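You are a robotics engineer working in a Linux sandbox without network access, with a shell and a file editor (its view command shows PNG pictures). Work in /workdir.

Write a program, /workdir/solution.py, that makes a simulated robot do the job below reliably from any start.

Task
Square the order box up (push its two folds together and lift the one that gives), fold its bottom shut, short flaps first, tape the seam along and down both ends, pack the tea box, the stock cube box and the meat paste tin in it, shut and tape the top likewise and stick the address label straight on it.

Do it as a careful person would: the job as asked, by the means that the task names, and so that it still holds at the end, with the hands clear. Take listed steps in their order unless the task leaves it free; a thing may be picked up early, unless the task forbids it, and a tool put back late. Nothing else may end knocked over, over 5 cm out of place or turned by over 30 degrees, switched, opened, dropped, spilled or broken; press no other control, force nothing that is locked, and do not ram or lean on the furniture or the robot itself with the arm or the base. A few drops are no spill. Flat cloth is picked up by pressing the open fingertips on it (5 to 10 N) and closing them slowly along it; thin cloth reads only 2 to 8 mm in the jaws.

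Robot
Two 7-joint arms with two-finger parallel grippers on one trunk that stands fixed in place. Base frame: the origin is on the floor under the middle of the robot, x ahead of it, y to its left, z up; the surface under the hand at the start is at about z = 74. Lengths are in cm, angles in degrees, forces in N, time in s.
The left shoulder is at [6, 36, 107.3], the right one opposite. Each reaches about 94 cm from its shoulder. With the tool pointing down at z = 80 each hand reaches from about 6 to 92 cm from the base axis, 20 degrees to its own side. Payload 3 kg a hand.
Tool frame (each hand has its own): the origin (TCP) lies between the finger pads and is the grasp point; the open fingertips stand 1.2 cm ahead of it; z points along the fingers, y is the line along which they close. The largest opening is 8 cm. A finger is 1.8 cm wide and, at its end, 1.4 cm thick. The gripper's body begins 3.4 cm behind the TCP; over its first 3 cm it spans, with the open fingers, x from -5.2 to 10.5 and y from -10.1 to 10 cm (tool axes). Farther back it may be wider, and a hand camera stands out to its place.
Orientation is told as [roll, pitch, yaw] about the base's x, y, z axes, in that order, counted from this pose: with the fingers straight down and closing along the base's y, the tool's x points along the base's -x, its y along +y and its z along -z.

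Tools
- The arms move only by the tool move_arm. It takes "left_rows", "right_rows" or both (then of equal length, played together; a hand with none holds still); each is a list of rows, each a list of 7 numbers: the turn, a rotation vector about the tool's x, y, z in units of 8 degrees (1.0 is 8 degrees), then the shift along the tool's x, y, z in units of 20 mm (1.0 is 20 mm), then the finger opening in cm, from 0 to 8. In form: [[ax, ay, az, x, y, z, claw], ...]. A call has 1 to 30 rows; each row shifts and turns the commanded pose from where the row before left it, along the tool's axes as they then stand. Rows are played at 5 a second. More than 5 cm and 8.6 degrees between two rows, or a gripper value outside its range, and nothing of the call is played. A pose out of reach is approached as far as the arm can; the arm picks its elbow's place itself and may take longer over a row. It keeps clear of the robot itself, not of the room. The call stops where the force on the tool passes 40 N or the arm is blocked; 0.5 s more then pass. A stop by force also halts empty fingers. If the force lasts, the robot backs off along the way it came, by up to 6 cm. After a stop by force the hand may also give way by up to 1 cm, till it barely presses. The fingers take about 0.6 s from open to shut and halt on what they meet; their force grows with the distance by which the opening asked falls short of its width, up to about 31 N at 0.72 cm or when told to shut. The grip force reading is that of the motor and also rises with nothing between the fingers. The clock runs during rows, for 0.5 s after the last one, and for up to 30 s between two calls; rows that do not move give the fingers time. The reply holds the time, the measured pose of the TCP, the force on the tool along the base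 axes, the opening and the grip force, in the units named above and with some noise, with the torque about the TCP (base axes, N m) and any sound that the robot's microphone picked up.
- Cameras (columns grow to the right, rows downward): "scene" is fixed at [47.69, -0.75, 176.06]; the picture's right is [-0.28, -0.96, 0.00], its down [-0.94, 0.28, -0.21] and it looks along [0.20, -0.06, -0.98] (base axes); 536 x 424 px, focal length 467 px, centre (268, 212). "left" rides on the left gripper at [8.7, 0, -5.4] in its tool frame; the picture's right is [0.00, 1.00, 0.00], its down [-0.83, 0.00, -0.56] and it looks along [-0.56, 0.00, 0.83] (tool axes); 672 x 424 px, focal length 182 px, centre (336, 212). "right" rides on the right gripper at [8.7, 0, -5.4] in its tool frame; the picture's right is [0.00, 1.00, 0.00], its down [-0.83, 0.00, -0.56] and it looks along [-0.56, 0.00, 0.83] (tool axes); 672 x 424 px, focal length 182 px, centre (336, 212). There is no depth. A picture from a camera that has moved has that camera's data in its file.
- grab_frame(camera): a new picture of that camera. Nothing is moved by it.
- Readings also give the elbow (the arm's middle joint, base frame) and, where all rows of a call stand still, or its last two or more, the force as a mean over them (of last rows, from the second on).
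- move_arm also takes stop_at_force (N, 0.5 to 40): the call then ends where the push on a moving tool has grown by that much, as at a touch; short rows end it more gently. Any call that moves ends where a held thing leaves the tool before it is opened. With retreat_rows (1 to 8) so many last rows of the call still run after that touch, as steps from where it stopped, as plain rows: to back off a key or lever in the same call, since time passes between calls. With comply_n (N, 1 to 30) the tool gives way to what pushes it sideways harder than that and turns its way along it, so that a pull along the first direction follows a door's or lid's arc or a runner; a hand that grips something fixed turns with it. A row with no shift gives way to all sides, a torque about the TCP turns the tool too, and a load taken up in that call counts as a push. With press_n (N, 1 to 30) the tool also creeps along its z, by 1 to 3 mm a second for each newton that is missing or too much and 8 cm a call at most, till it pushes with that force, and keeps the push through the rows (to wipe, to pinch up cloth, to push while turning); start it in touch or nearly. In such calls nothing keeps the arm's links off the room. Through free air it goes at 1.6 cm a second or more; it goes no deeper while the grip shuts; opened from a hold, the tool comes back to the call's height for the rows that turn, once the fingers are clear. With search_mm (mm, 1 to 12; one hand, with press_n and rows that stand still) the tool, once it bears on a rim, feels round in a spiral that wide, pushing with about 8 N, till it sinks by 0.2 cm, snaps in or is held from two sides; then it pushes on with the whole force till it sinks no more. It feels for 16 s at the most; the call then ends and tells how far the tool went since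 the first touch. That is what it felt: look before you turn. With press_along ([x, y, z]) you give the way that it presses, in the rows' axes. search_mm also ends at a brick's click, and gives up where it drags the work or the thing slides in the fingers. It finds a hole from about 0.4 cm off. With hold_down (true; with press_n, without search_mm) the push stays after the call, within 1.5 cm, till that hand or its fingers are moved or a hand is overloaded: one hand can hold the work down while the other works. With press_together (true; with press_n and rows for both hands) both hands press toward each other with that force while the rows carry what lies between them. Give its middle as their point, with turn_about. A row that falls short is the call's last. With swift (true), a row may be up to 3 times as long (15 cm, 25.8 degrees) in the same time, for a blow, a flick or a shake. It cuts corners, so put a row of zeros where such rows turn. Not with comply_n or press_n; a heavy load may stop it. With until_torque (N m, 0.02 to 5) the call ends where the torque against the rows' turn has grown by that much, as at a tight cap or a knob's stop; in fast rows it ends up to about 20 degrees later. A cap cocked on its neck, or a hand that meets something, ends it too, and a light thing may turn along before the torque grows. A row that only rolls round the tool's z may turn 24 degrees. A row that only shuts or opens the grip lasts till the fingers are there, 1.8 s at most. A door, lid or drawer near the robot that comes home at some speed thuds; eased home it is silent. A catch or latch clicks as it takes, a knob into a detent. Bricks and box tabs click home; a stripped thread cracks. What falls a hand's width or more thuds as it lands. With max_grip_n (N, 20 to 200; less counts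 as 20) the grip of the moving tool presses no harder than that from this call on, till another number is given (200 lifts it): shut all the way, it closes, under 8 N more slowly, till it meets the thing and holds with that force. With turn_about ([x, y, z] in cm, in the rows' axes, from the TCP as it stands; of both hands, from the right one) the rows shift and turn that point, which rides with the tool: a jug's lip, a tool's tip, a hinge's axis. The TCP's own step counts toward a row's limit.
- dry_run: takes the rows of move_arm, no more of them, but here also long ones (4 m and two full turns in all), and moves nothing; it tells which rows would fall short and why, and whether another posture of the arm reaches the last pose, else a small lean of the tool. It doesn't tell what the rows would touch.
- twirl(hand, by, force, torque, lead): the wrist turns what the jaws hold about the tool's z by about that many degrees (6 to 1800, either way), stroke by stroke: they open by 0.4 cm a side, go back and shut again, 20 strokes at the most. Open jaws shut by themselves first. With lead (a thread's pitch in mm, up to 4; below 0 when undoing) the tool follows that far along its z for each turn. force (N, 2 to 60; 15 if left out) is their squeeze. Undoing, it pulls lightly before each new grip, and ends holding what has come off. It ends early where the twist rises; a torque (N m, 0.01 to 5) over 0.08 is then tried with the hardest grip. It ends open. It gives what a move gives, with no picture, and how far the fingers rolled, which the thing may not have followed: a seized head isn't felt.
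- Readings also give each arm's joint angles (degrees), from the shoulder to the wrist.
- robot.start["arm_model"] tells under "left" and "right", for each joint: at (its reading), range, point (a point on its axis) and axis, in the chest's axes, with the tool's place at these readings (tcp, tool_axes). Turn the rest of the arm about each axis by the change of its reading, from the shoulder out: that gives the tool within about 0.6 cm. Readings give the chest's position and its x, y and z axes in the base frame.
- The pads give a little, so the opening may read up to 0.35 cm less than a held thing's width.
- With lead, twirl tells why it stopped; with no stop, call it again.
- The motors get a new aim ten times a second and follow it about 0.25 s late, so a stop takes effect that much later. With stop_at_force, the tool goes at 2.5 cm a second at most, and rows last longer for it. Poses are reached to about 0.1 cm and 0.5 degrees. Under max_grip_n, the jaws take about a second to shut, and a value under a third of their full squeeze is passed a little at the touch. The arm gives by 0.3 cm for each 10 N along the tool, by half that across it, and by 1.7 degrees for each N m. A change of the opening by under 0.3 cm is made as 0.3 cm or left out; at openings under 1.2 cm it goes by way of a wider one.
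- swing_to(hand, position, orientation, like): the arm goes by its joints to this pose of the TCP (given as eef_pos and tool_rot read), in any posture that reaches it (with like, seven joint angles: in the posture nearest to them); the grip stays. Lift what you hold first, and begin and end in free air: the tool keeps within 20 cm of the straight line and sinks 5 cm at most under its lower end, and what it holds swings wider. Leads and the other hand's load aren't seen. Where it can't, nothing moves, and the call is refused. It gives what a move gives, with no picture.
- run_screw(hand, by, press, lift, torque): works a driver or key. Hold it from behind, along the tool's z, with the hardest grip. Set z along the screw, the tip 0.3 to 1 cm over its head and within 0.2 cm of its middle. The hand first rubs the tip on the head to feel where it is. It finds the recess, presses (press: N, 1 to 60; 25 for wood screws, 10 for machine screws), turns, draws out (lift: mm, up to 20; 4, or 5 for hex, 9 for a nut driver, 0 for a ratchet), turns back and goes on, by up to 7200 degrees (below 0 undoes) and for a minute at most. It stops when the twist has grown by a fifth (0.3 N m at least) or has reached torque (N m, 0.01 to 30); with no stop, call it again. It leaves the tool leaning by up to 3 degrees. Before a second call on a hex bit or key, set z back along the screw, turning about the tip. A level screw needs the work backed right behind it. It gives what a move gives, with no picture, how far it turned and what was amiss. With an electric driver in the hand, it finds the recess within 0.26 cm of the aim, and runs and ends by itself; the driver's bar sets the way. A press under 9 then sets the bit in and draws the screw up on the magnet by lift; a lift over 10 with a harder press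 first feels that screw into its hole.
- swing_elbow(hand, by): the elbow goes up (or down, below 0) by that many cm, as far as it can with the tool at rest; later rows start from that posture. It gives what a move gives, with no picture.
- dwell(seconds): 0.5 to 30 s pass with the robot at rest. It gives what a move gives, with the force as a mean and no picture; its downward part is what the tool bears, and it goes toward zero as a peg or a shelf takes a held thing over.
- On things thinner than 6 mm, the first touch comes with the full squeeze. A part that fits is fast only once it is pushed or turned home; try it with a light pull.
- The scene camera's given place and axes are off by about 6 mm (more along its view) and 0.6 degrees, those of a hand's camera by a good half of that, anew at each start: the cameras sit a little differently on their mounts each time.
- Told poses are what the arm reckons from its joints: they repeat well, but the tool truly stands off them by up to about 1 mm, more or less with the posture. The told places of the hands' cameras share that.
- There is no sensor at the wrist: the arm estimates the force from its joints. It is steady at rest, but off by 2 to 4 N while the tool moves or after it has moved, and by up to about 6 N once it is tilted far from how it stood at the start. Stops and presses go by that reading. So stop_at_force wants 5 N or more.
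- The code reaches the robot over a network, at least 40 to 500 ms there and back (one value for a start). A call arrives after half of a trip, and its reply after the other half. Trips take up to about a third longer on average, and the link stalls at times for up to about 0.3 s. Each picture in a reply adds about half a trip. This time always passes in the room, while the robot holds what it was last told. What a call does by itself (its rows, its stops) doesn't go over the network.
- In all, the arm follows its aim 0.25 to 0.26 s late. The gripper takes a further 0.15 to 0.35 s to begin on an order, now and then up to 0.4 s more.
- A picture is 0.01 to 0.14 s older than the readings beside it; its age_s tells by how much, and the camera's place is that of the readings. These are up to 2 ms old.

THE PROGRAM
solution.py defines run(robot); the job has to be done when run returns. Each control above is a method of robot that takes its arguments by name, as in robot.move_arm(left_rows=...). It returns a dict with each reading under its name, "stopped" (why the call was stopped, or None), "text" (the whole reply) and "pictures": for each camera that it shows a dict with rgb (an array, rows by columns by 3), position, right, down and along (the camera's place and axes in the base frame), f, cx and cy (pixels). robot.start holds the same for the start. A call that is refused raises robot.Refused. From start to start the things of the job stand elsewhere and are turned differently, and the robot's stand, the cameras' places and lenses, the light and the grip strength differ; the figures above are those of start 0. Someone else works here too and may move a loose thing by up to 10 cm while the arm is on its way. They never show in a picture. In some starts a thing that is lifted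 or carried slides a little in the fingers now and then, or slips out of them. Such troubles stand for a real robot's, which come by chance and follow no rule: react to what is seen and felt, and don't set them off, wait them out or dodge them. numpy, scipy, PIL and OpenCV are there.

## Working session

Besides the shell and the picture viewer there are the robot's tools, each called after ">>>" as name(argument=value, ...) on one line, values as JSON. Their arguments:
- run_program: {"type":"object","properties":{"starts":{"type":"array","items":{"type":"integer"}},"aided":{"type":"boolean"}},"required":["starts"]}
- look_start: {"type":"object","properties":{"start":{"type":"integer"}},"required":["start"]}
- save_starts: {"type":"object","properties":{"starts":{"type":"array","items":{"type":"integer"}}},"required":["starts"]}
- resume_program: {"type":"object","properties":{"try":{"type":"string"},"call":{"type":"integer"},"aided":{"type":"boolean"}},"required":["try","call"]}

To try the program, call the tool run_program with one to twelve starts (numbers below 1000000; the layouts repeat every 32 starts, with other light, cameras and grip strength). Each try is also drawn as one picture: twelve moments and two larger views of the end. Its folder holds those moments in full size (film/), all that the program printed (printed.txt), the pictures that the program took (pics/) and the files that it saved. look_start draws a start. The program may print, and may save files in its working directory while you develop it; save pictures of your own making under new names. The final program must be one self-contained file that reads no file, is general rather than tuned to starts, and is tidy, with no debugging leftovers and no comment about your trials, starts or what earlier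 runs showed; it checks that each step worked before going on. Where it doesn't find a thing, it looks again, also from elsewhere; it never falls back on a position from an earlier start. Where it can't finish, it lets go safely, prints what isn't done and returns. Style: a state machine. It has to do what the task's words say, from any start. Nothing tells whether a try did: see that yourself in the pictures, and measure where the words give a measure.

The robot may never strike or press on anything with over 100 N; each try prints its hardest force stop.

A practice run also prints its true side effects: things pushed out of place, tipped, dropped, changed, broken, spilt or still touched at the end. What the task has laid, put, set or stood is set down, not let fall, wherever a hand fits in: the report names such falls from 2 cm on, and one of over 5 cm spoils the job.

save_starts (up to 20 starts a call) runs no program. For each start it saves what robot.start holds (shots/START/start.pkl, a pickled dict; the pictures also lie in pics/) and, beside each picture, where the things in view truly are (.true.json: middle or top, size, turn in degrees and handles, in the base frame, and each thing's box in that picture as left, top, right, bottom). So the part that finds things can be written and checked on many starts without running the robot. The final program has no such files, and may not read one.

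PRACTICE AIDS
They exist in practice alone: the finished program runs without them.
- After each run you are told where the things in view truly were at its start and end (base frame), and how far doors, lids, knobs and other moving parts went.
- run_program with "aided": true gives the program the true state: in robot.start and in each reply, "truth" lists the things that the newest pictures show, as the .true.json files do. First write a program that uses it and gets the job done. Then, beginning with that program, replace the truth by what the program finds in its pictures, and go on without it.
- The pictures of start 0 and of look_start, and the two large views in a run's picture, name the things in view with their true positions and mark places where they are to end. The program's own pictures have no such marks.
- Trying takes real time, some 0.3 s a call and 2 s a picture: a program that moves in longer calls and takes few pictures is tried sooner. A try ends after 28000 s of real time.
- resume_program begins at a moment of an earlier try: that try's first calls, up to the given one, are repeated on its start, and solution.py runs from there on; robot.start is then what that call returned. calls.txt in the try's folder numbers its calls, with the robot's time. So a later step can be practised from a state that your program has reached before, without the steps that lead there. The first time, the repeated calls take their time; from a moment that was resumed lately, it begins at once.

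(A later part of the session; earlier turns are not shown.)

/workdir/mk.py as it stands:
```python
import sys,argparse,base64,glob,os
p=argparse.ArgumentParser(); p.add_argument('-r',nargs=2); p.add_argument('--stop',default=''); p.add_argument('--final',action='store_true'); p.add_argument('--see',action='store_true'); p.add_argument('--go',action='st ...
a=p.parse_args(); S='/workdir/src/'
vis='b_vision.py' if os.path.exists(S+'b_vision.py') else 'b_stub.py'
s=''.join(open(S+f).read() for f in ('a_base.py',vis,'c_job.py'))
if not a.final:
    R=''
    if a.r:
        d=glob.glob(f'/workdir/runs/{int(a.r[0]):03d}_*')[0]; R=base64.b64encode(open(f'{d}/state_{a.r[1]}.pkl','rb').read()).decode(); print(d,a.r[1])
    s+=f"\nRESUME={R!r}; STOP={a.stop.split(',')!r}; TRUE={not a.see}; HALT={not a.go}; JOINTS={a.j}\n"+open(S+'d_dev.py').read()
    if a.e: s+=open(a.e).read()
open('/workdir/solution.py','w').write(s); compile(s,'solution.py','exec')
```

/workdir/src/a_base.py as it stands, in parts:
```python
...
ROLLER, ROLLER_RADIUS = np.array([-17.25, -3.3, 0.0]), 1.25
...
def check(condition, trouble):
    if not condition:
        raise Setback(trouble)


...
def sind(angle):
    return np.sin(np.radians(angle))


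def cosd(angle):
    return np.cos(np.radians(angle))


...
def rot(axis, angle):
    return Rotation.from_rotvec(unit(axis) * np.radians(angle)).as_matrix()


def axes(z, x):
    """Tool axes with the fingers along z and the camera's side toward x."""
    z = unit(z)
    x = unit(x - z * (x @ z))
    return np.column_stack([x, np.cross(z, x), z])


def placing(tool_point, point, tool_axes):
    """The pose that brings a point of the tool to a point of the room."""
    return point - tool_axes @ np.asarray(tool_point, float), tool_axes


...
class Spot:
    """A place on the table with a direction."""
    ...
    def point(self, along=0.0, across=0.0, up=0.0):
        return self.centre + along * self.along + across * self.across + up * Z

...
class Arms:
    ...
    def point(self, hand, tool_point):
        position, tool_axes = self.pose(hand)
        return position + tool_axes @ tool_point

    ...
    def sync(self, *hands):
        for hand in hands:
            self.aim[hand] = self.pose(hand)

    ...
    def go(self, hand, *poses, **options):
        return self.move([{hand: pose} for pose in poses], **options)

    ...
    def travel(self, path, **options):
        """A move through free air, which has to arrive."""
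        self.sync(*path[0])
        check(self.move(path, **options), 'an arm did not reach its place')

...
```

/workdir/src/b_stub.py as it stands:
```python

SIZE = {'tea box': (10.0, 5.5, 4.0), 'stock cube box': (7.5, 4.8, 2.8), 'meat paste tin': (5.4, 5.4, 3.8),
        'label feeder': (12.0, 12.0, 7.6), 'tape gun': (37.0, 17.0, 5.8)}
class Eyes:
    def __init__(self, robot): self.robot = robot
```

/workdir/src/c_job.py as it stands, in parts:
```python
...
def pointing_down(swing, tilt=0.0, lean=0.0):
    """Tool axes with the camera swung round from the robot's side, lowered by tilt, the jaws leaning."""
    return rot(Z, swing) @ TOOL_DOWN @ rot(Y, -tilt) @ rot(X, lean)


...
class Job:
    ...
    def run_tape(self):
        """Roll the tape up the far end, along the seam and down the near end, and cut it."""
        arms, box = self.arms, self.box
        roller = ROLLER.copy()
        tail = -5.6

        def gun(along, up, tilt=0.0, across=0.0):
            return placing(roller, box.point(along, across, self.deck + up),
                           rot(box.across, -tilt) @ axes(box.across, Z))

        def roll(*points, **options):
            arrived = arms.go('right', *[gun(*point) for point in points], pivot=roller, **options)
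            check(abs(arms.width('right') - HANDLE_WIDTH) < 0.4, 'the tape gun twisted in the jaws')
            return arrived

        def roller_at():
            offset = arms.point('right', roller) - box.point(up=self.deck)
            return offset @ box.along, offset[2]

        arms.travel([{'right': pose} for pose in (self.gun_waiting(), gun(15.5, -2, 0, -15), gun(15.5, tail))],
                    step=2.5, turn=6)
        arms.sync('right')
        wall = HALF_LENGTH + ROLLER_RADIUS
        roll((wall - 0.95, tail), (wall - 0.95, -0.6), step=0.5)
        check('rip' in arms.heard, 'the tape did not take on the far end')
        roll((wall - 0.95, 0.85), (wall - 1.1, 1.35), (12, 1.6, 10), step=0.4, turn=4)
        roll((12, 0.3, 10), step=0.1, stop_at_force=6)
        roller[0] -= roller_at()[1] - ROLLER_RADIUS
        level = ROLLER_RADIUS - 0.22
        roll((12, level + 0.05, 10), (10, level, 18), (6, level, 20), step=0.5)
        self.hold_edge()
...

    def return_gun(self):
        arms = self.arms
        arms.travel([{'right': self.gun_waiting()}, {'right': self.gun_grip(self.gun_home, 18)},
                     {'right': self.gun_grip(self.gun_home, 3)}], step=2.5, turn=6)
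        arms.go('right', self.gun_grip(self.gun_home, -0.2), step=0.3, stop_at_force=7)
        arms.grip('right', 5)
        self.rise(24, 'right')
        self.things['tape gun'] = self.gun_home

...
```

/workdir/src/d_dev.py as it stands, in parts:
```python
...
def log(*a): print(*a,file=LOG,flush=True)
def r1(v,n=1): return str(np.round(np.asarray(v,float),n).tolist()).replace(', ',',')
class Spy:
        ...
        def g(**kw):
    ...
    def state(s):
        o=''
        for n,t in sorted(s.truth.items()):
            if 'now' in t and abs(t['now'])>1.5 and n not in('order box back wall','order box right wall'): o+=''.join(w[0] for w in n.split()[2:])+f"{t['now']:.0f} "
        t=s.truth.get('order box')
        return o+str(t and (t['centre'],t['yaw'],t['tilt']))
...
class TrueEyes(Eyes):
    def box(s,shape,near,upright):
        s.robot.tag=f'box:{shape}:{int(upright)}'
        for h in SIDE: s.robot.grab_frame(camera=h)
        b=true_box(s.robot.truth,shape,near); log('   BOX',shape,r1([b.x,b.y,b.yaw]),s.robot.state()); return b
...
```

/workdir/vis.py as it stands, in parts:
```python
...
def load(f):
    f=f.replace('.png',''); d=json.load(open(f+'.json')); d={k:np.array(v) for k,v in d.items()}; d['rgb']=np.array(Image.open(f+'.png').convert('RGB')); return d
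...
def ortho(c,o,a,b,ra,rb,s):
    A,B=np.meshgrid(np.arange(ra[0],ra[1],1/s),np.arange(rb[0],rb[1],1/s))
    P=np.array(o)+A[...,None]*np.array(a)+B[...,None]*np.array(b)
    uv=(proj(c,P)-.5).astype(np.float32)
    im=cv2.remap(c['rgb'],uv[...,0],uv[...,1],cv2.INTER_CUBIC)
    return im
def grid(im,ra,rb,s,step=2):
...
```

>>> run_program(starts=[2])

```text
start 2: the program ran to its end; ended at 3 s after 3 calls; force stops 0; side effects: none; picture: runs/041_start2/film.png
truly, at the start (base frame, cm): order box middle [66.0, 3.9, 74.2], turned -78.0 degrees; tea box middle [62.3, 26.2, 76.0], turned -25.0 degrees; order box inside top [61.6, 3.0, 82.8], turned -78.0 degrees; stock cube box middle [71.2, -34.9, 75.4], turned -179.0 degrees; meat paste tin middle [55.9, -30.9, 75.9], turned -151.0 degrees; address label middle [80.3, 27.4, 81.5], turned -104.0 degrees; order box left wall middle [65.3, 7.3, 74.9], turned to 2.0 degrees (shut 90.0, open 0.0); order box left bottom flap middle [56.5, 5.5, 74.9], turned to 0.0 degrees (shut 90.0, open 0.0); order box left top flap middle [74.1, 9.1, 74.9], turned to 0.0 degrees (shut 90.0, open 0.0); order box back bottom flap middle [60.2, -14.7, 75.2], turned to 0.0 degrees (shut 90.0, open 0.0); order box right bottom flap middle [61.3, -18.0, 74.5], turned to -0.0 degrees (shut 90.0, open 0.0); label feeder middle [82.8, 26.7, 77.7], turned -104.0 degrees; order box back wall middle [69.4, -12.8, 75.2], turned to 178.0 degrees (shut 90.0, open 0.0); order box front bottom flap middle [56.8, 2.0, 74.2], turned to 0.0 degrees (shut 90.0, open 0.0); order box right wall middle [70.1, -16.2, 74.5], turned to 2.0 degrees (shut 90.0, open 0.0); order box front top flap middle [75.2, 5.7, 74.2], turned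 to 0.0 degrees (shut 90.0, open 0.0)
truly, at the end (base frame, cm): tea box middle [62.3, 26.2, 76.0], turned -25.0 degrees; order box inside top [61.6, 3.0, 82.8], turned -78.0 degrees; stock cube box middle [71.2, -34.9, 75.4], turned -179.0 degrees; meat paste tin middle [55.9, -30.9, 75.9], turned -151.0 degrees; address label middle [80.3, 27.4, 81.5], turned -104.0 degrees; order box leaflet middle [96.0, -4.7, 87.3], turned -92.0 degrees; order box back top flap middle [78.6, -10.9, 75.2], turned to 0.0 degrees (shut 90.0, open 0.0); order box front top flap middle [75.2, 5.7, 74.2], turned to 0.0 degrees (shut 90.0, open 0.0); order box left top flap middle [74.1, 9.1, 74.9], turned to 0.0 degrees (shut 90.0, open 0.0); order box back wall middle [69.4, -12.8, 75.2], turned to 178.0 degrees (shut 90.0, open 0.0); label feeder middle [82.8, 26.7, 77.7], turned -104.0 degrees; order box left wall middle [65.3, 7.3, 74.9], turned to 2.0 degrees (shut 90.0, open 0.0); order box right wall middle [70.1, -16.2, 74.5], turned to 2.0 degrees (shut 90.0, open 0.0); order box back bottom flap middle [60.2, -14.7, 75.2], turned to 0.0 degrees (shut 90.0, open 0.0); order box right bottom flap middle [61.3, -18.0, 74.5], turned to -0.0 degrees (shut 90.0, open 0.0); tea case middle [106.5, 32.0, 80.5], turned -86.0 degrees
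truly, parts that move: order box left wall turns from 90 (shut) to 0 (open) degrees: 2 at the start, 2 to 2 on the way, 2 at the end; order box left bottom flap turns from 90 (shut) to 0 (open) degrees: 0 at the start, 0 to 0 on the way, 0 at the end; order box left top flap turns from 90 (shut) to 0 (open) degrees: 0 at the start, 0 to 0 on the way, 0 at the end; order box back bottom flap turns from 90 (shut) to 0 (open) degrees: 0 at the start, 0 to 0 on the way, 0 at the end; order box right bottom flap turns from 90 (shut) to 0 (open) degrees: -0 at the start, -0 to -0 on the way, -0 at the end; order box back wall turns from 90 (shut) to 0 (open) degrees: 178 at the start, 178 to 178 on the way, 178 at the end; order box front bottom flap turns from 90 (shut) to 0 (open) degrees: 0 at the start, 0 to 0 on the way, 0 at the end; order box right wall turns from 90 (shut) to 0 (open) degrees: 2 at the start, 2 to 2 on the way, 2 at the end
Traceback (most recent call last):
  File "solution.py", line 837, in run
    if 'experiment' in globals(): experiment(job,spy)
                                  ~~~~~~~~~~^^^^^^^^^
  File "solution.py", line 848, in experiment
    arms.travel([{'left':(cam-R@np.array([8.7,0,-5.4])-[4,0,0],R)}],claw=8)
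    ~~~~~~~~~~~^^^^^^^^^^^^^^^^^^^^^^^^^^^^^^^^^^^^^^^^^^^^^^^^^^^^^^^^^^^^
  File "solution.py", line 205, in travel
    check(self.move(path, **options), 'an arm did not reach its place')
    ~~~~~^^^^^^^^^^^^^^^^^^^^^^^^^^^^^^^^^^^^^^^^^^^^^^^^^^^^^^^^^^^^^^
  File "solution.py", line 39, in check
    raise Setback(trouble)
<run_path>.Setback: an arm did not reach its place
```

```bash
cd /workdir && cat runs/041_start2/log.txt; python - <<'EOF'
import glob
from PIL import Image
fs=sorted(glob.glob('runs/041_start2/pics/*left.png'))[-3:]
ims=[Image.open(f).rotate(180).crop((0,70,672,424)).resize((1344,708),Image.LANCZOS) for f in fs]
W=Image.new('RGB',(1344,708*len(ims)))
for k,i in enumerate(ims): W.paste(i,(0,708*k))
W.save('v/a.png')
EOF
```

```text
1 t2 l[89.2,3.0,23.8] F[0,1,0] w8.00  
3 t3 l[89.1,0.9,23.5] F[1,1,0] w8.00  
END None
```

View /workdir/v/a.png

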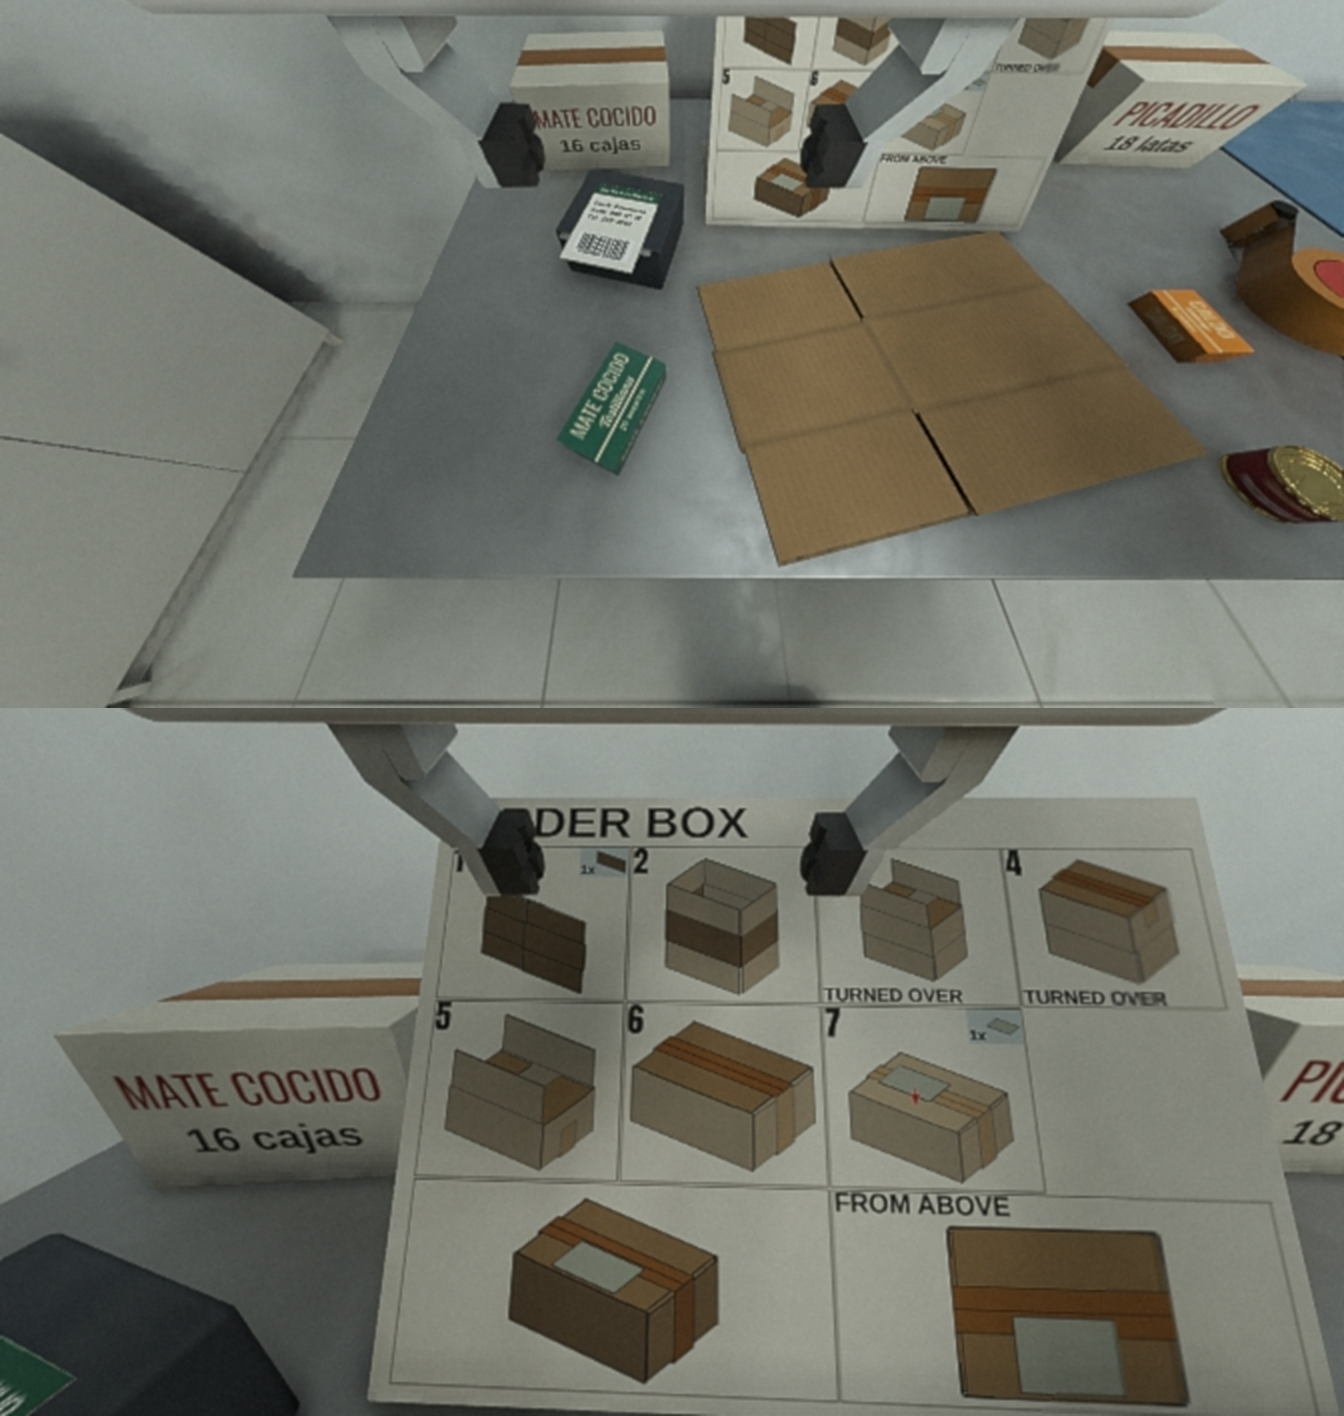

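```bash
cd /workdir && python - <<'EOF'
s=open('src/c_job.py').read()
a=s.index("        arms.sync('right')\n        check(not roll((-12.5"); b=s.index("    def return_gun")
s=s[:a]+'''        roll(*[(-14, -0.9, 78)] * 5, press_n=6, press_along=(gun(0, 0, 78)[1].T @ box.along).tolist())
        arms.sync('right')
        wall = roller_at()[0] + 0.6
        check(wall < -11, 'the roller found no near end')
        roll((wall, tail - 0.8, 78), step=0.5)
        check('rip' in arms.heard, 'the tape did not take on the near end')
        for tilt in (48, 41, 35, 29, 23):
            roll((wall, tail - 0.8, tilt), step=0.5, turn=3)
            if 'snap' in arms.heard:
                break
        check('snap' in arms.heard, 'the tape was not cut')
        roll((wall - 5, tail - 0.8, tilt), step=1)
        arms.go('right', gun(wall - 5, 0, tilt), gun(wall - 5, 0, 10, -24), step=2.5, turn=6)

'''+s[b:]
s=s.replace("tail = -5.6","tail = -6.4")
open('src/c_job.py','w').write(s)
EOF
python mk.py -r 38 56 --stop fold_short_flaps
```

```text
/workdir/runs/038_start2 56
```

>>> resume_program(try="runs/038_start2", call=56, aided=true)

```text
start 2: the program ran to its end; ended at 207 s after 37 calls; force stops 0; side effects: order box back bottom is still touched; order gun is still touched; picture: runs/042_start2/film.png
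truly, at the start (base frame, cm): order box middle [66.0, 3.9, 74.2], turned -78.0 degrees; tea box middle [62.3, 26.2, 76.0], turned -25.0 degrees; order box inside top [61.6, 3.0, 82.8], turned -78.0 degrees; stock cube box middle [71.2, -34.9, 75.4], turned -179.0 degrees; meat paste tin middle [55.9, -30.9, 75.9], turned -151.0 degrees; address label middle [80.3, 27.4, 81.5], turned -104.0 degrees; order box left wall middle [65.3, 7.3, 74.9], turned to 2.0 degrees (shut 90.0, open 0.0); order box left bottom flap middle [56.5, 5.5, 74.9], turned to 0.0 degrees (shut 90.0, open 0.0); order box left top flap middle [74.1, 9.1, 74.9], turned to 0.0 degrees (shut 90.0, open 0.0); order box back bottom flap middle [60.2, -14.7, 75.2], turned to 0.0 degrees (shut 90.0, open 0.0); order box right bottom flap middle [61.3, -18.0, 74.5], turned to -0.0 degrees (shut 90.0, open 0.0); label feeder middle [82.8, 26.7, 77.7], turned -104.0 degrees; order box back wall middle [69.4, -12.8, 75.2], turned to 178.0 degrees (shut 90.0, open 0.0); order box front bottom flap middle [56.8, 2.0, 74.2], turned to 0.0 degrees (shut 90.0, open 0.0); order box right wall middle [70.1, -16.2, 74.5], turned to 2.0 degrees (shut 90.0, open 0.0); order box front top flap middle [75.2, 5.7, 74.2], turned to 0.0 degrees (shut 90.0, open 0.0)
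truly, at the end (base frame, cm): order box middle [64.1, -16.5, 87.6], turned -6.0 degrees; tea box middle [62.3, 26.2, 76.0], turned -25.0 degrees; order box inside top [65.0, -7.9, 92.1], turned -6.0 degrees; stock cube box middle [71.2, -34.9, 75.4], turned -179.0 degrees; meat paste tin middle [55.9, -30.9, 75.9], turned -151.0 degrees; address label middle [80.3, 27.4, 81.5], turned -104.0 degrees; order box back bottom flap middle [66.0, -3.6, 92.7], turned to 90.3 degrees (shut 90.0, open 0.0); red tape gun middle [48.6, -3.5, 101.0], turned -11.0 degrees; order box back wall middle [66.4, 0.7, 87.6], turned to 92.3 degrees (shut 90.0, open 0.0); order box left bottom flap middle [57.4, -7.3, 92.3], turned to 90.0 degrees (shut 90.0, open 0.0); order box right bottom flap middle [73.1, -8.5, 92.3], turned to 90.9 degrees (shut 90.0, open 0.0); order box front bottom flap middle [64.5, -12.2, 92.7], turned to 90.2 degrees (shut 90.0, open 0.0); order box left wall middle [53.1, -6.7, 87.6], turned to 87.7 degrees (shut 90.0, open 0.0); order box back top flap middle [66.4, 0.7, 78.3], turned to 0.0 degrees (shut 90.0, open 0.0); order box left top flap middle [53.1, -6.7, 78.7], turned to 0.0 degrees (shut 90.0, open 0.0); order box front top flap middle [64.1, -16.5, 78.3], turned to 1.0 degrees (shut 90.0, open 0.0)
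truly, parts that move: order box left wall turns from 90 (shut) to 0 (open) degrees: 2 at the start, 2 to 87.7 on the way, 87.7 at the end; order box left bottom flap turns from 90 (shut) to 0 (open) degrees: 0 at the start, 0 to 90.1 on the way, 90 at the end; order box left top flap turns from 90 (shut) to 0 (open) degrees: 0 at the start, 0 to 0 on the way, 0 at the end; order box back bottom flap turns from 90 (shut) to 0 (open) degrees: 0 at the start, 0 to 90.3 on the way, 90.3 at the end; order box right bottom flap turns from 90 (shut) to 0 (open) degrees: -0 at the start, -0 to 91.1 on the way, 90.9 at the end; order box back wall turns from 90 (shut) to 0 (open) degrees: 178 at the start, 92.3 to 178 on the way, 92.3 at the end; order box front bottom flap turns from 90 (shut) to 0 (open) degrees: 0 at the start, 0 to 90.3 on the way, 90.2 at the end; order box right wall turns from 90 (shut) to 0 (open) degrees: 2 at the start, 2 to 87.7 on the way, 87.7 at the end
SETBACK tape the tape was not cut
```

```bash
cd /workdir && tail -n +17 runs/042_start2/log.txt
```

```text
73 t160 r[79.9,-10.8,30.2] F[5,1,-4] w2.18  
74 t164 r[77.6,-10.2,35.4] F[9,0,-3] w2.22  heard: rip, rip
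75 t167 r[73.8,-9.0,38.0] F[7,2,-2] w2.18  
76 t169 r[73.7,-9.1,37.8] F[6,2,2] w2.18 TOUCH heard: rip
77 t172 r[65.0,-7.3,37.5] F[8,2,7] w2.18  heard: rip
78 t176 l[59.5,18.2,28.2] F[0,-1,0] w8.00  
79 t181 l[65.5,0.8,21.5] F[1,0,0] w6.01  
80 t182 l[65.4,0.8,20.3] F[0,0,5] w6.01  
81 t183 l[65.5,0.8,20.3] F[0,0,13] w6.01  
82 t184 l[65.6,0.8,20.3] F[0,0,16] w6.01  
83 t184 l[65.6,0.8,20.3] F[0,0,18] w6.01  
84 t190 r[49.3,-4.0,37.5] F[6,1,0] w2.18  heard: rip, rip, rip, rip
85 t193 r[34.0,-0.6,26.6] F[4,3,4] w2.18  heard: rip
86 t196 r[32.3,-0.3,25.0] F[4,2,-1] w2.18  
87 t198 r[33.2,-0.4,25.0] F[-1,4,-3] w2.18  heard: rip
88 t201 r[33.7,-0.4,18.5] F[-2,3,-1] w2.18  heard: rip
89 t203 r[39.4,-1.7,25.8] F[3,1,-3] w2.22  
90 t204 r[40.9,-2.0,27.1] F[-4,2,-1] w2.22  
91 t205 r[42.5,-2.4,27.9] F[-2,3,0] w2.22  
92 t206 r[44.1,-2.7,28.7] F[-5,1,6] w2.22  
93 t207 r[45.8,-3.0,29.4] F[-7,3,7] w2.22  
SETBACK the tape was not cut
END bbf90 fbf90 lbf90 lw88 rbf91 ([64.1, -16.5, 87.6], -6.0, 90)
```

```bash
cd /workdir && cat > e.py <<'EOF'
def experiment(job,spy):
    arms=job.arms; g=Spot(61.8+6.1*cosd(16),-56.9+6.1*sind(16),16)
    arms.travel([{'right':(g.point(0,0,25),pointing_down(0))}])
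    for al,ac,up,tilt in ((15,-1,17,-34),(17,-3,14.5,-20)):
        R=pointing_down(16,tilt)
        cam=g.point(al,ac,up+3)
        arms.travel([{'right':(cam-R@np.array([8.7,0,-5.4]),R)}],claw=8)
        spy.grab_frame(camera='right')
EOF
python mk.py -e e.py
```

```text
(no output)
```

>>> run_program(starts=[2], aided=true)

```text
start 2: the program ran to its end; ended at 4 s after 2 calls; force stops 0; side effects: none; picture: runs/043_start2/film.png
truly, at the start (base frame, cm): order box middle [66.0, 3.9, 74.2], turned -78.0 degrees; tea box middle [62.3, 26.2, 76.0], turned -25.0 degrees; order box inside top [61.6, 3.0, 82.8], turned -78.0 degrees; stock cube box middle [71.2, -34.9, 75.4], turned -179.0 degrees; meat paste tin middle [55.9, -30.9, 75.9], turned -151.0 degrees; address label middle [80.3, 27.4, 81.5], turned -104.0 degrees; order box left wall middle [65.3, 7.3, 74.9], turned to 2.0 degrees (shut 90.0, open 0.0); order box left bottom flap middle [56.5, 5.5, 74.9], turned to 0.0 degrees (shut 90.0, open 0.0); order box left top flap middle [74.1, 9.1, 74.9], turned to 0.0 degrees (shut 90.0, open 0.0); order box back bottom flap middle [60.2, -14.7, 75.2], turned to 0.0 degrees (shut 90.0, open 0.0); order box right bottom flap middle [61.3, -18.0, 74.5], turned to -0.0 degrees (shut 90.0, open 0.0); label feeder middle [82.8, 26.7, 77.7], turned -104.0 degrees; order box back wall middle [69.4, -12.8, 75.2], turned to 178.0 degrees (shut 90.0, open 0.0); order box front bottom flap middle [56.8, 2.0, 74.2], turned to 0.0 degrees (shut 90.0, open 0.0); order box right wall middle [70.1, -16.2, 74.5], turned to 2.0 degrees (shut 90.0, open 0.0); order box front top flap middle [75.2, 5.7, 74.2], turned to 0.0 degrees (shut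 90.0, open 0.0)
truly, at the end (base frame, cm): order box middle [66.0, 3.9, 74.2], turned -78.0 degrees; tea box middle [62.3, 26.2, 76.0], turned -25.0 degrees; order box inside top [61.6, 3.0, 82.8], turned -78.0 degrees; stock cube box middle [71.2, -34.9, 75.4], turned -179.0 degrees; meat paste tin middle [55.9, -30.9, 75.9], turned -151.0 degrees; address label middle [80.3, 27.4, 81.5], turned -104.0 degrees; red tape gun middle [70.3, -52.6, 76.9], turned 16.0 degrees; tin case middle [107.5, -50.0, 80.5], turned -93.0 degrees; order box left wall middle [65.3, 7.3, 74.9], turned to 2.0 degrees (shut 90.0, open 0.0); order box left bottom flap middle [56.5, 5.5, 74.9], turned to 0.0 degrees (shut 90.0, open 0.0); order box left top flap middle [74.1, 9.1, 74.9], turned to 0.0 degrees (shut 90.0, open 0.0); label feeder middle [82.8, 26.7, 77.7], turned -104.0 degrees; order box front bottom flap middle [56.8, 2.0, 74.2], turned to 0.0 degrees (shut 90.0, open 0.0); order box front top flap middle [75.2, 5.7, 74.2], turned to 0.0 degrees (shut 90.0, open 0.0); order box right wall middle [70.1, -16.2, 74.5], turned to 2.0 degrees (shut 90.0, open 0.0); order box right top flap middle [78.9, -14.4, 74.5], turned to -0.0 degrees (shut 90.0, open 0.0)
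truly, parts that move: order box left wall turns from 90 (shut) to 0 (open) degrees: 2 at the start, 2 to 2 on the way, 2 at the end; order box left bottom flap turns from 90 (shut) to 0 (open) degrees: 0 at the start, 0 to 0 on the way, 0 at the end; order box left top flap turns from 90 (shut) to 0 (open) degrees: 0 at the start, 0 to 0 on the way, 0 at the end; order box back bottom flap turns from 90 (shut) to 0 (open) degrees: 0 at the start, 0 to 0 on the way, 0 at the end; order box right bottom flap turns from 90 (shut) to 0 (open) degrees: -0 at the start, -0 to -0 on the way, -0 at the end; order box back wall turns from 90 (shut) to 0 (open) degrees: 178 at the start, 178 to 178 on the way, 178 at the end; order box front bottom flap turns from 90 (shut) to 0 (open) degrees: 0 at the start, 0 to 0 on the way, 0 at the end; order box right wall turns from 90 (shut) to 0 (open) degrees: 2 at the start, 2 to 2 on the way, 2 at the end
Traceback (most recent call last):
  File "solution.py", line 838, in run
    if 'experiment' in globals(): experiment(job,spy)
                                  ~~~~~~~~~~^^^^^^^^^
  File "solution.py", line 849, in experiment
    arms.travel([{'right':(cam-R@np.array([8.7,0,-5.4]),R)}],claw=8)
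    ~~~~~~~~~~~^^^^^^^^^^^^^^^^^^^^^^^^^^^^^^^^^^^^^^^^^^^^^^^^^^^^^
  File "solution.py", line 205, in travel
    check(self.move(path, **options), 'an arm did not reach its place')
    ~~~~~^^^^^^^^^^^^^^^^^^^^^^^^^^^^^^^^^^^^^^^^^^^^^^^^^^^^^^^^^^^^^^
  File "solution.py", line 39, in check
    raise Setback(trouble)
<run_path>.Setback: an arm did not reach its place
```

```bash
cd /workdir && cat runs/043_start2/log.txt; python - <<'EOF'
from vis import *
import glob
fs=sorted(glob.glob('runs/043_start2/pics/*right.png'))[1:]
a=np.array([np.cos(np.radians(16)),np.sin(np.radians(16)),0]); b=np.array([-a[1],a[0],0]); o=np.array([61.8,-56.9,0])+6.1*a
ims=[]
for f in fs:
    c=load(f); print(f,(c['position']-o)@a,(c['position']-o)@b,c['position'][2])
    ims.append(grid(ortho(c,o+[0,0,79.5],a,-b,(2,22),(-9,8),42),(2,22),(-9,8),42,1))
Image.fromarray(np.hstack(ims)).save('v/a.png')
EOF
```

```text
1 t2 r[67.7,-55.3,25.0] F[0,1,1] w8.00  
2 t4 r[78.0,-52.7,17.0] F[0,0,1] w8.00  
END lw2 ([66.0, 3.9, 74.2], -78.0, 0)Traceback (most recent call last):
  File "<stdin>", line 9, in <module>
    return _nx.concatenate(arrs, 1, dtype=dtype, casting=casting)
           ~~~~~~~~~~~~~~~^^^^^^^^^^^^^^^^^^^^^^^^^^^^^^^^^^^^^^^
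ValueError: need at least one array to concatenate
```

View /workdir/v/a.png

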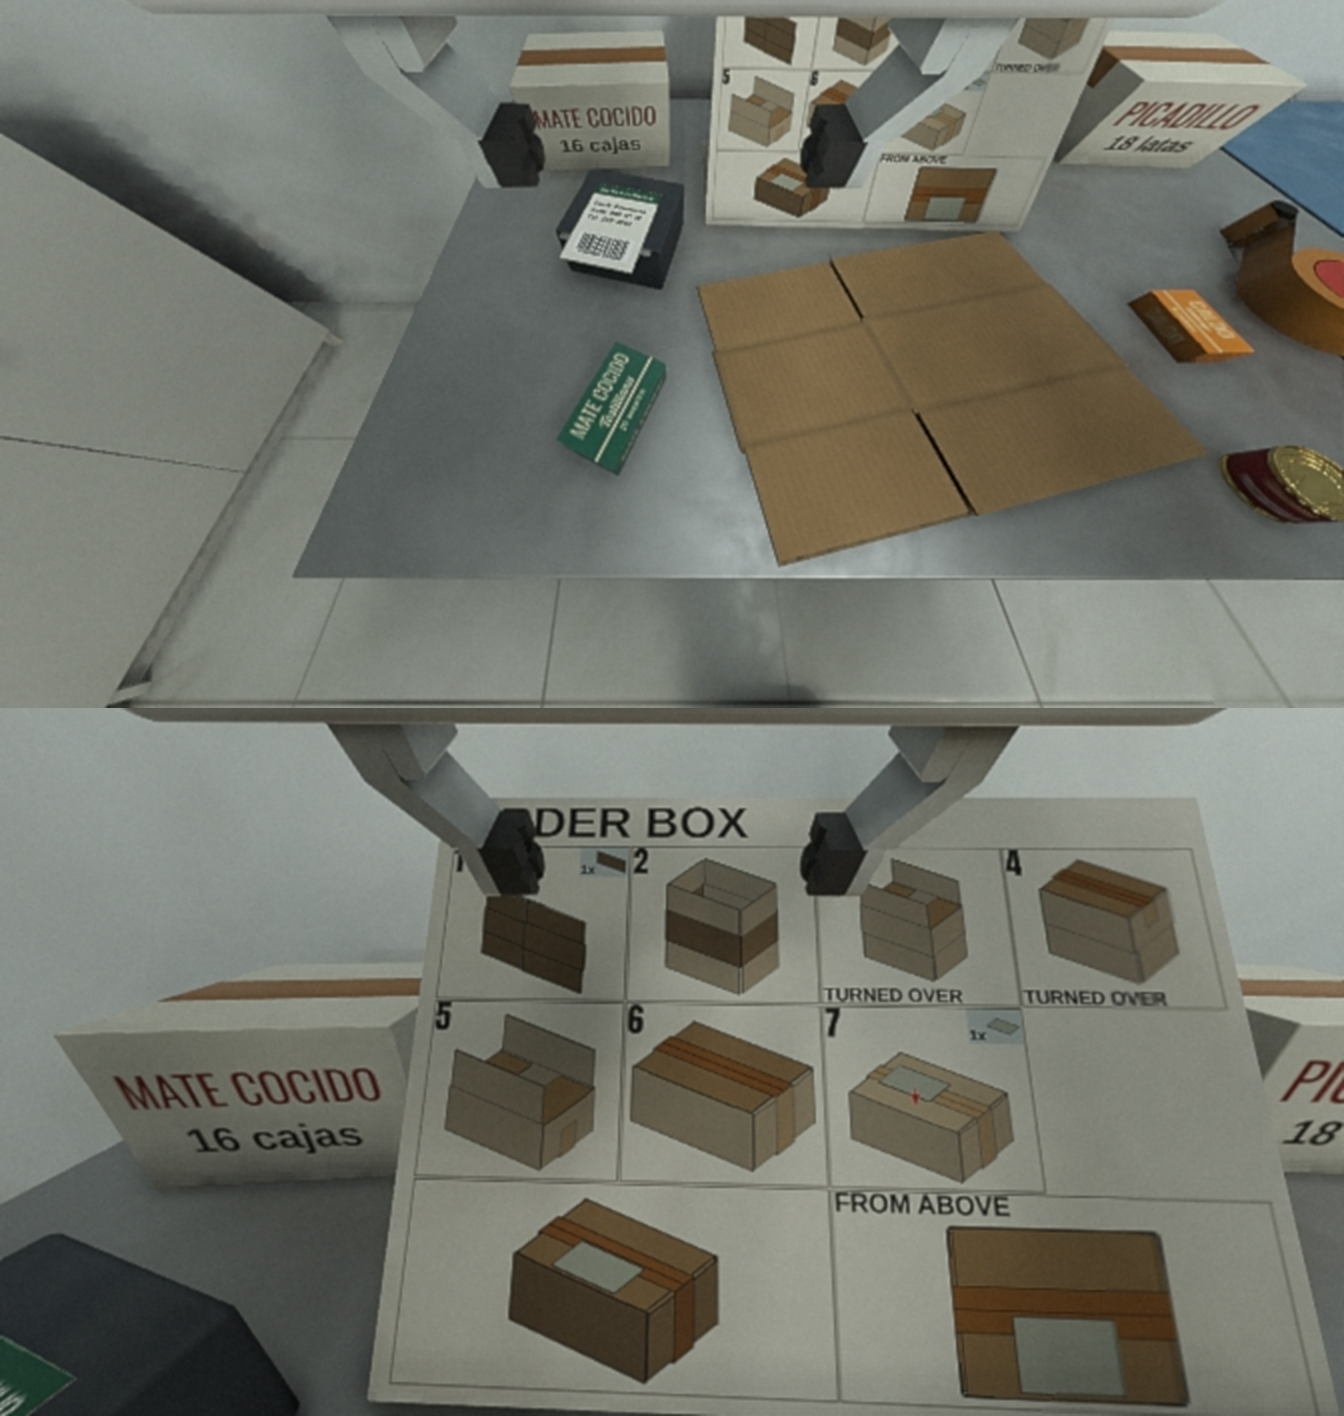

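```bash
cd /workdir && cat > e.py <<'EOF'
def experiment(job,spy):
    arms=job.arms; g=Spot(61.8+6.1*cosd(16),-56.9+6.1*sind(16),16)
    arms.travel([{'right':(g.point(0,0,25),pointing_down(0))}])
    for al,ac,up,tilt in ((12,-1,14.5,0),(16,-2,14,0)):
        R=pointing_down(16,tilt)
        cam=g.point(al,ac,up)
        arms.go('right',(cam-R@np.array([8.7,0,-5.4]),R),claw=8)
        spy.grab_frame(camera='right')
EOF
python mk.py -e e.py
```

```text
(no output)
```

>>> run_program(starts=[2])

```text
start 2: the program ran to its end; ended at 6 s after 5 calls; force stops 0; side effects: none; picture: runs/044_start2/film.png
truly, at the start (base frame, cm): order box middle [66.0, 3.9, 74.2], turned -78.0 degrees; tea box middle [62.3, 26.2, 76.0], turned -25.0 degrees; order box inside top [61.6, 3.0, 82.8], turned -78.0 degrees; stock cube box middle [71.2, -34.9, 75.4], turned -179.0 degrees; meat paste tin middle [55.9, -30.9, 75.9], turned -151.0 degrees; address label middle [80.3, 27.4, 81.5], turned -104.0 degrees; order box left wall middle [65.3, 7.3, 74.9], turned to 2.0 degrees (shut 90.0, open 0.0); order box left bottom flap middle [56.5, 5.5, 74.9], turned to 0.0 degrees (shut 90.0, open 0.0); order box left top flap middle [74.1, 9.1, 74.9], turned to 0.0 degrees (shut 90.0, open 0.0); order box back bottom flap middle [60.2, -14.7, 75.2], turned to 0.0 degrees (shut 90.0, open 0.0); order box right bottom flap middle [61.3, -18.0, 74.5], turned to -0.0 degrees (shut 90.0, open 0.0); label feeder middle [82.8, 26.7, 77.7], turned -104.0 degrees; order box back wall middle [69.4, -12.8, 75.2], turned to 178.0 degrees (shut 90.0, open 0.0); order box front bottom flap middle [56.8, 2.0, 74.2], turned to 0.0 degrees (shut 90.0, open 0.0);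 order box right wall middle [70.1, -16.2, 74.5], turned to 2.0 degrees (shut 90.0, open 0.0); order box front top flap middle [75.2, 5.7, 74.2], turned to 0.0 degrees (shut 90.0, open 0.0)
truly, at the end (base frame, cm): order box middle [66.0, 3.9, 74.2], turned -78.0 degrees; tea box middle [62.3, 26.2, 76.0], turned -25.0 degrees; order box inside top [61.6, 3.0, 82.8], turned -78.0 degrees; stock cube box middle [71.2, -34.9, 75.4], turned -179.0 degrees; meat paste tin middle [55.9, -30.9, 75.9], turned -151.0 degrees; address label middle [80.3, 27.4, 81.5], turned -104.0 degrees; red tape gun middle [70.3, -52.6, 76.9], turned 16.0 degrees; tin case middle [107.5, -50.0, 80.5], turned -93.0 degrees; order box left wall middle [65.3, 7.3, 74.9], turned to 2.0 degrees (shut 90.0, open 0.0); order box left bottom flap middle [56.5, 5.5, 74.9], turned to 0.0 degrees (shut 90.0, open 0.0); order box left top flap middle [74.1, 9.1, 74.9], turned to 0.0 degrees (shut 90.0, open 0.0); label feeder middle [82.8, 26.7, 77.7], turned -104.0 degrees; order box front bottom flap middle [56.8, 2.0, 74.2], turned to 0.0 degrees (shut 90.0, open 0.0); order box front top flap middle [75.2, 5.7, 74.2], turned to 0.0 degrees (shut 90.0, open 0.0); order box right top flap middle [78.9, -14.4, 74.5], turned to -0.0 degrees (shut 90.0, open 0.0); order box right wall middle [70.1, -16.2, 74.5], turned to 2.0 degrees (shut 90.0, open 0.0)
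truly, parts that move: order box left wall turns from 90 (shut) to 0 (open) degrees: 2 at the start, 2 to 2 on the way, 2 at the end; order box left bottom flap turns from 90 (shut) to 0 (open) degrees: 0 at the start, 0 to 0 on the way, 0 at the end; order box left top flap turns from 90 (shut) to 0 (open) degrees: 0 at the start, 0 to 0 on the way, 0 at the end; order box back bottom flap turns from 90 (shut) to 0 (open) degrees: 0 at the start, 0 to 0 on the way, 0 at the end; order box right bottom flap turns from 90 (shut) to 0 (open) degrees: -0 at the start, -0 to -0 on the way, -0 at the end; order box back wall turns from 90 (shut) to 0 (open) degrees: 178 at the start, 178 to 178 on the way, 178 at the end; order box front bottom flap turns from 90 (shut) to 0 (open) degrees: 0 at the start, 0 to 0 on the way, 0 at the end; order box right wall turns from 90 (shut) to 0 (open) degrees: 2 at the start, 2 to 2 on the way, 2 at the end
```

```bash
cd /workdir && cat runs/044_start2/log.txt; python - <<'EOF'
from vis import *
import glob
fs=sorted(glob.glob('runs/044_start2/pics/*right.png'))[1:]
a=np.array([np.cos(np.radians(16)),np.sin(np.radians(16)),0]); b=np.array([-a[1],a[0],0]); o=np.array([61.8,-56.9,0])+6.1*a
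ims=[]
for f in fs:
    c=load(f); print(f,(c['position']-o)@a,(c['position']-o)@b,c['position'][2])
    ims.append(grid(ortho(c,o+[0,0,79.5],a,-b,(2,22),(-9,8),42),(2,22),(-9,8),42,1))
Image.fromarray(np.hstack(ims)).save('v/a.png')
EOF
```

```text
1 t2 r[67.7,-55.3,25.0] F[0,1,1] w8.00  
2 t4 r[85.3,-51.0,11.0] F[1,-1,2] w8.00  
4 t6 r[85.3,-50.9,10.9] F[1,-2,2] w8.00  
END None
runs/044_start2/pics/003_right.png 9.436461464441653 -0.41864682480516563 90.41
runs/044_start2/pics/006_right.png 9.5161187736749 -0.431085196311141 90.35
```

View /workdir/v/a.png

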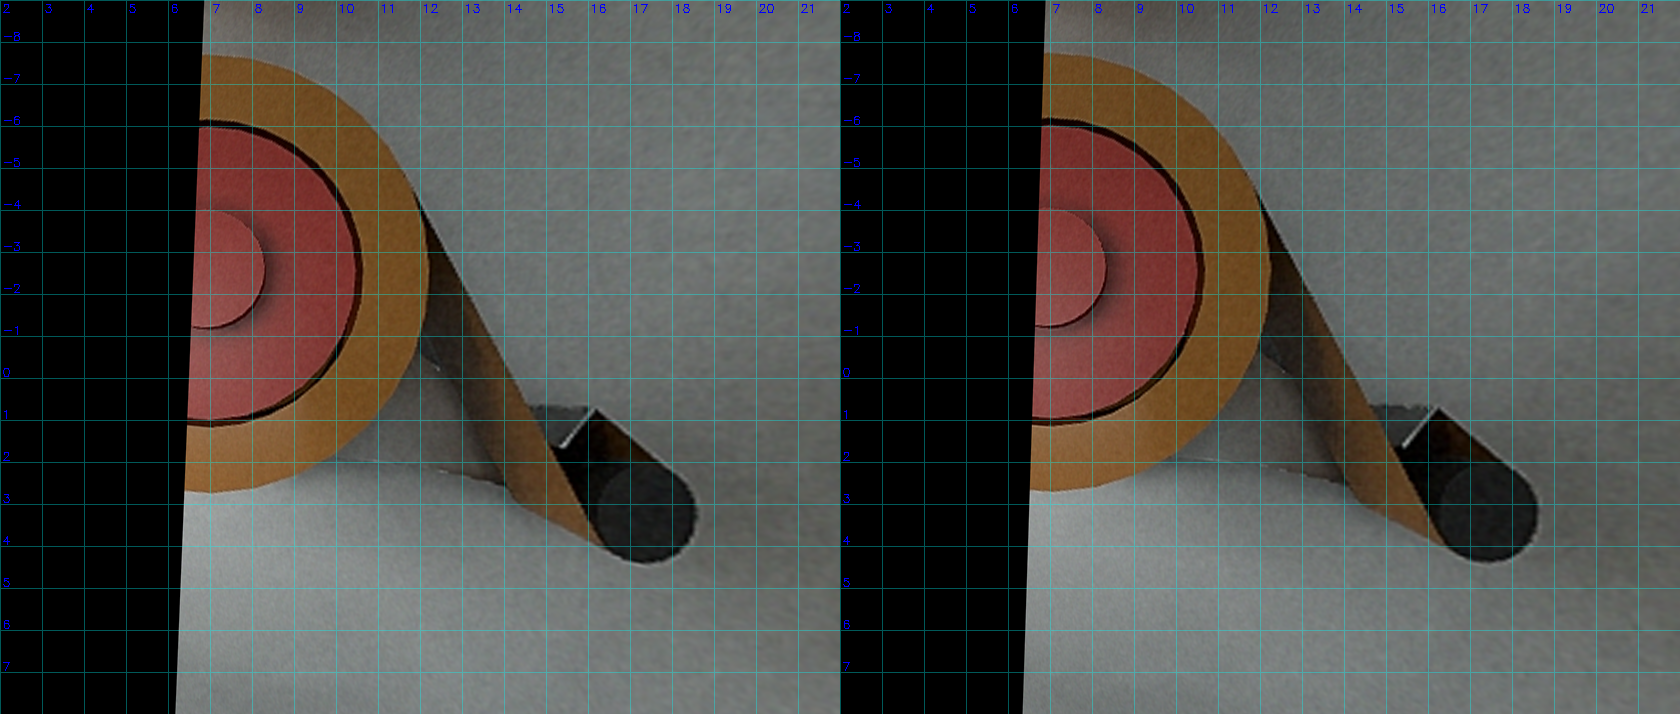

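```bash
cd /workdir && cat > e.py <<'EOF'
def experiment(job,spy):
    arms=job.arms; spy.n=88; arms.reading=spy.r.start; arms.sync('left','right'); arms.claw.update(left=6,right=0)
    box=job.box=Spot(61.8,-6.6,-12.3); roller=ROLLER+[-.12,0,0]
    def gun(along, up, tilt=0.0, across=0.0):
        return placing(roller, box.point(along, across, job.deck + up), rot(box.across, -tilt) @ axes(box.across, Z))
    def at():
        o=arms.point('right', roller) - box.point(up=job.deck); return o@box.along,o[2]
    def roll(*points, **options):
        r=arms.go('right', *[gun(*point) for point in points], pivot=roller, **options)
        spy.grab_frame(camera='left'); log('    roller',points[-1][2],r1(at(),2),spy.state())
    w,d=at(); log(w,d)
    for tilt in (78,55,50,46,43,40,37):
        roll((w, d, tilt), step=0.5, turn=3)
        if 'snap' in arms.heard: break
EOF
python mk.py -r 42 56 -e e.py
```

```text
/workdir/runs/042_start2 56
```

>>> resume_program(try="runs/042_start2", call=88, aided=true)

```text
start 2: the program ran to its end; ended at 209 s after 14 calls; force stops 0; side effects: order box back bottom is still touched; order gun is still touched; picture: runs/045_start2/film.png
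truly, at the start (base frame, cm): order box middle [66.0, 3.9, 74.2], turned -78.0 degrees; tea box middle [62.3, 26.2, 76.0], turned -25.0 degrees; order box inside top [61.6, 3.0, 82.8], turned -78.0 degrees; stock cube box middle [71.2, -34.9, 75.4], turned -179.0 degrees; meat paste tin middle [55.9, -30.9, 75.9], turned -151.0 degrees; address label middle [80.3, 27.4, 81.5], turned -104.0 degrees; order box left wall middle [65.3, 7.3, 74.9], turned to 2.0 degrees (shut 90.0, open 0.0); order box left bottom flap middle [56.5, 5.5, 74.9], turned to 0.0 degrees (shut 90.0, open 0.0); order box left top flap middle [74.1, 9.1, 74.9], turned to 0.0 degrees (shut 90.0, open 0.0); order box back bottom flap middle [60.2, -14.7, 75.2], turned to 0.0 degrees (shut 90.0, open 0.0); order box right bottom flap middle [61.3, -18.0, 74.5], turned to -0.0 degrees (shut 90.0, open 0.0); label feeder middle [82.8, 26.7, 77.7], turned -104.0 degrees; order box back wall middle [69.4, -12.8, 75.2], turned to 178.0 degrees (shut 90.0, open 0.0); order box front bottom flap middle [56.8, 2.0, 74.2], turned to 0.0 degrees (shut 90.0, open 0.0); order box right wall middle [70.1, -16.2, 74.5], turned to 2.0 degrees (shut 90.0, open 0.0); order box front top flap middle [75.2, 5.7, 74.2], turned to 0.0 degrees (shut 90.0, open 0.0)
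truly, at the end (base frame, cm): order box middle [62.0, -16.2, 87.6], turned -8.0 degrees; tea box middle [62.3, 26.2, 76.0], turned -25.0 degrees; order box inside top [63.2, -7.6, 92.1], turned -8.0 degrees; stock cube box middle [71.2, -34.9, 75.4], turned -179.0 degrees; meat paste tin middle [55.9, -30.9, 75.9], turned -151.0 degrees; order box back bottom flap middle [64.4, -3.3, 92.7], turned to 90.3 degrees (shut 90.0, open 0.0); red tape gun middle [45.2, -2.9, 100.1], turned -12.0 degrees; order box back wall middle [64.9, 1.0, 87.6], turned to 92.3 degrees (shut 90.0, open 0.0); order box right bottom flap middle [71.3, -8.5, 92.3], turned to 90.9 degrees (shut 90.0, open 0.0); order box left bottom flap middle [55.7, -6.7, 92.3], turned to 90.0 degrees (shut 90.0, open 0.0); order box front bottom flap middle [62.6, -11.9, 92.7], turned to 90.2 degrees (shut 90.0, open 0.0); order box right wall middle [75.6, -9.2, 87.6], turned to 87.7 degrees (shut 90.0, open 0.0); order box left wall middle [51.4, -6.0, 87.6], turned to 87.7 degrees (shut 90.0, open 0.0); order box left top flap middle [51.4, -6.0, 78.7], turned to 0.0 degrees (shut 90.0, open 0.0); order box front top flap middle [62.0, -16.1, 78.3], turned to 1.1 degrees (shut 90.0, open 0.0); order box leaflet middle [96.0, -4.7, 87.3], turned -92.0 degrees
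truly, parts that move: order box left wall turns from 90 (shut) to 0 (open) degrees: 2 at the start, 2 to 87.7 on the way, 87.7 at the end; order box left bottom flap turns from 90 (shut) to 0 (open) degrees: 0 at the start, 0 to 90.1 on the way, 90 at the end; order box left top flap turns from 90 (shut) to 0 (open) degrees: 0 at the start, 0 to 0 on the way, 0 at the end; order box back bottom flap turns from 90 (shut) to 0 (open) degrees: 0 at the start, 0 to 90.3 on the way, 90.3 at the end; order box right bottom flap turns from 90 (shut) to 0 (open) degrees: -0 at the start, -0 to 90.9 on the way, 90.9 at the end; order box back wall turns from 90 (shut) to 0 (open) degrees: 178 at the start, 92.3 to 178 on the way, 92.3 at the end; order box front bottom flap turns from 90 (shut) to 0 (open) degrees: 0 at the start, 0 to 90.3 on the way, 90.2 at the end; order box right wall turns from 90 (shut) to 0 (open) degrees: 2 at the start, 2 to 87.7 on the way, 87.7 at the end
```

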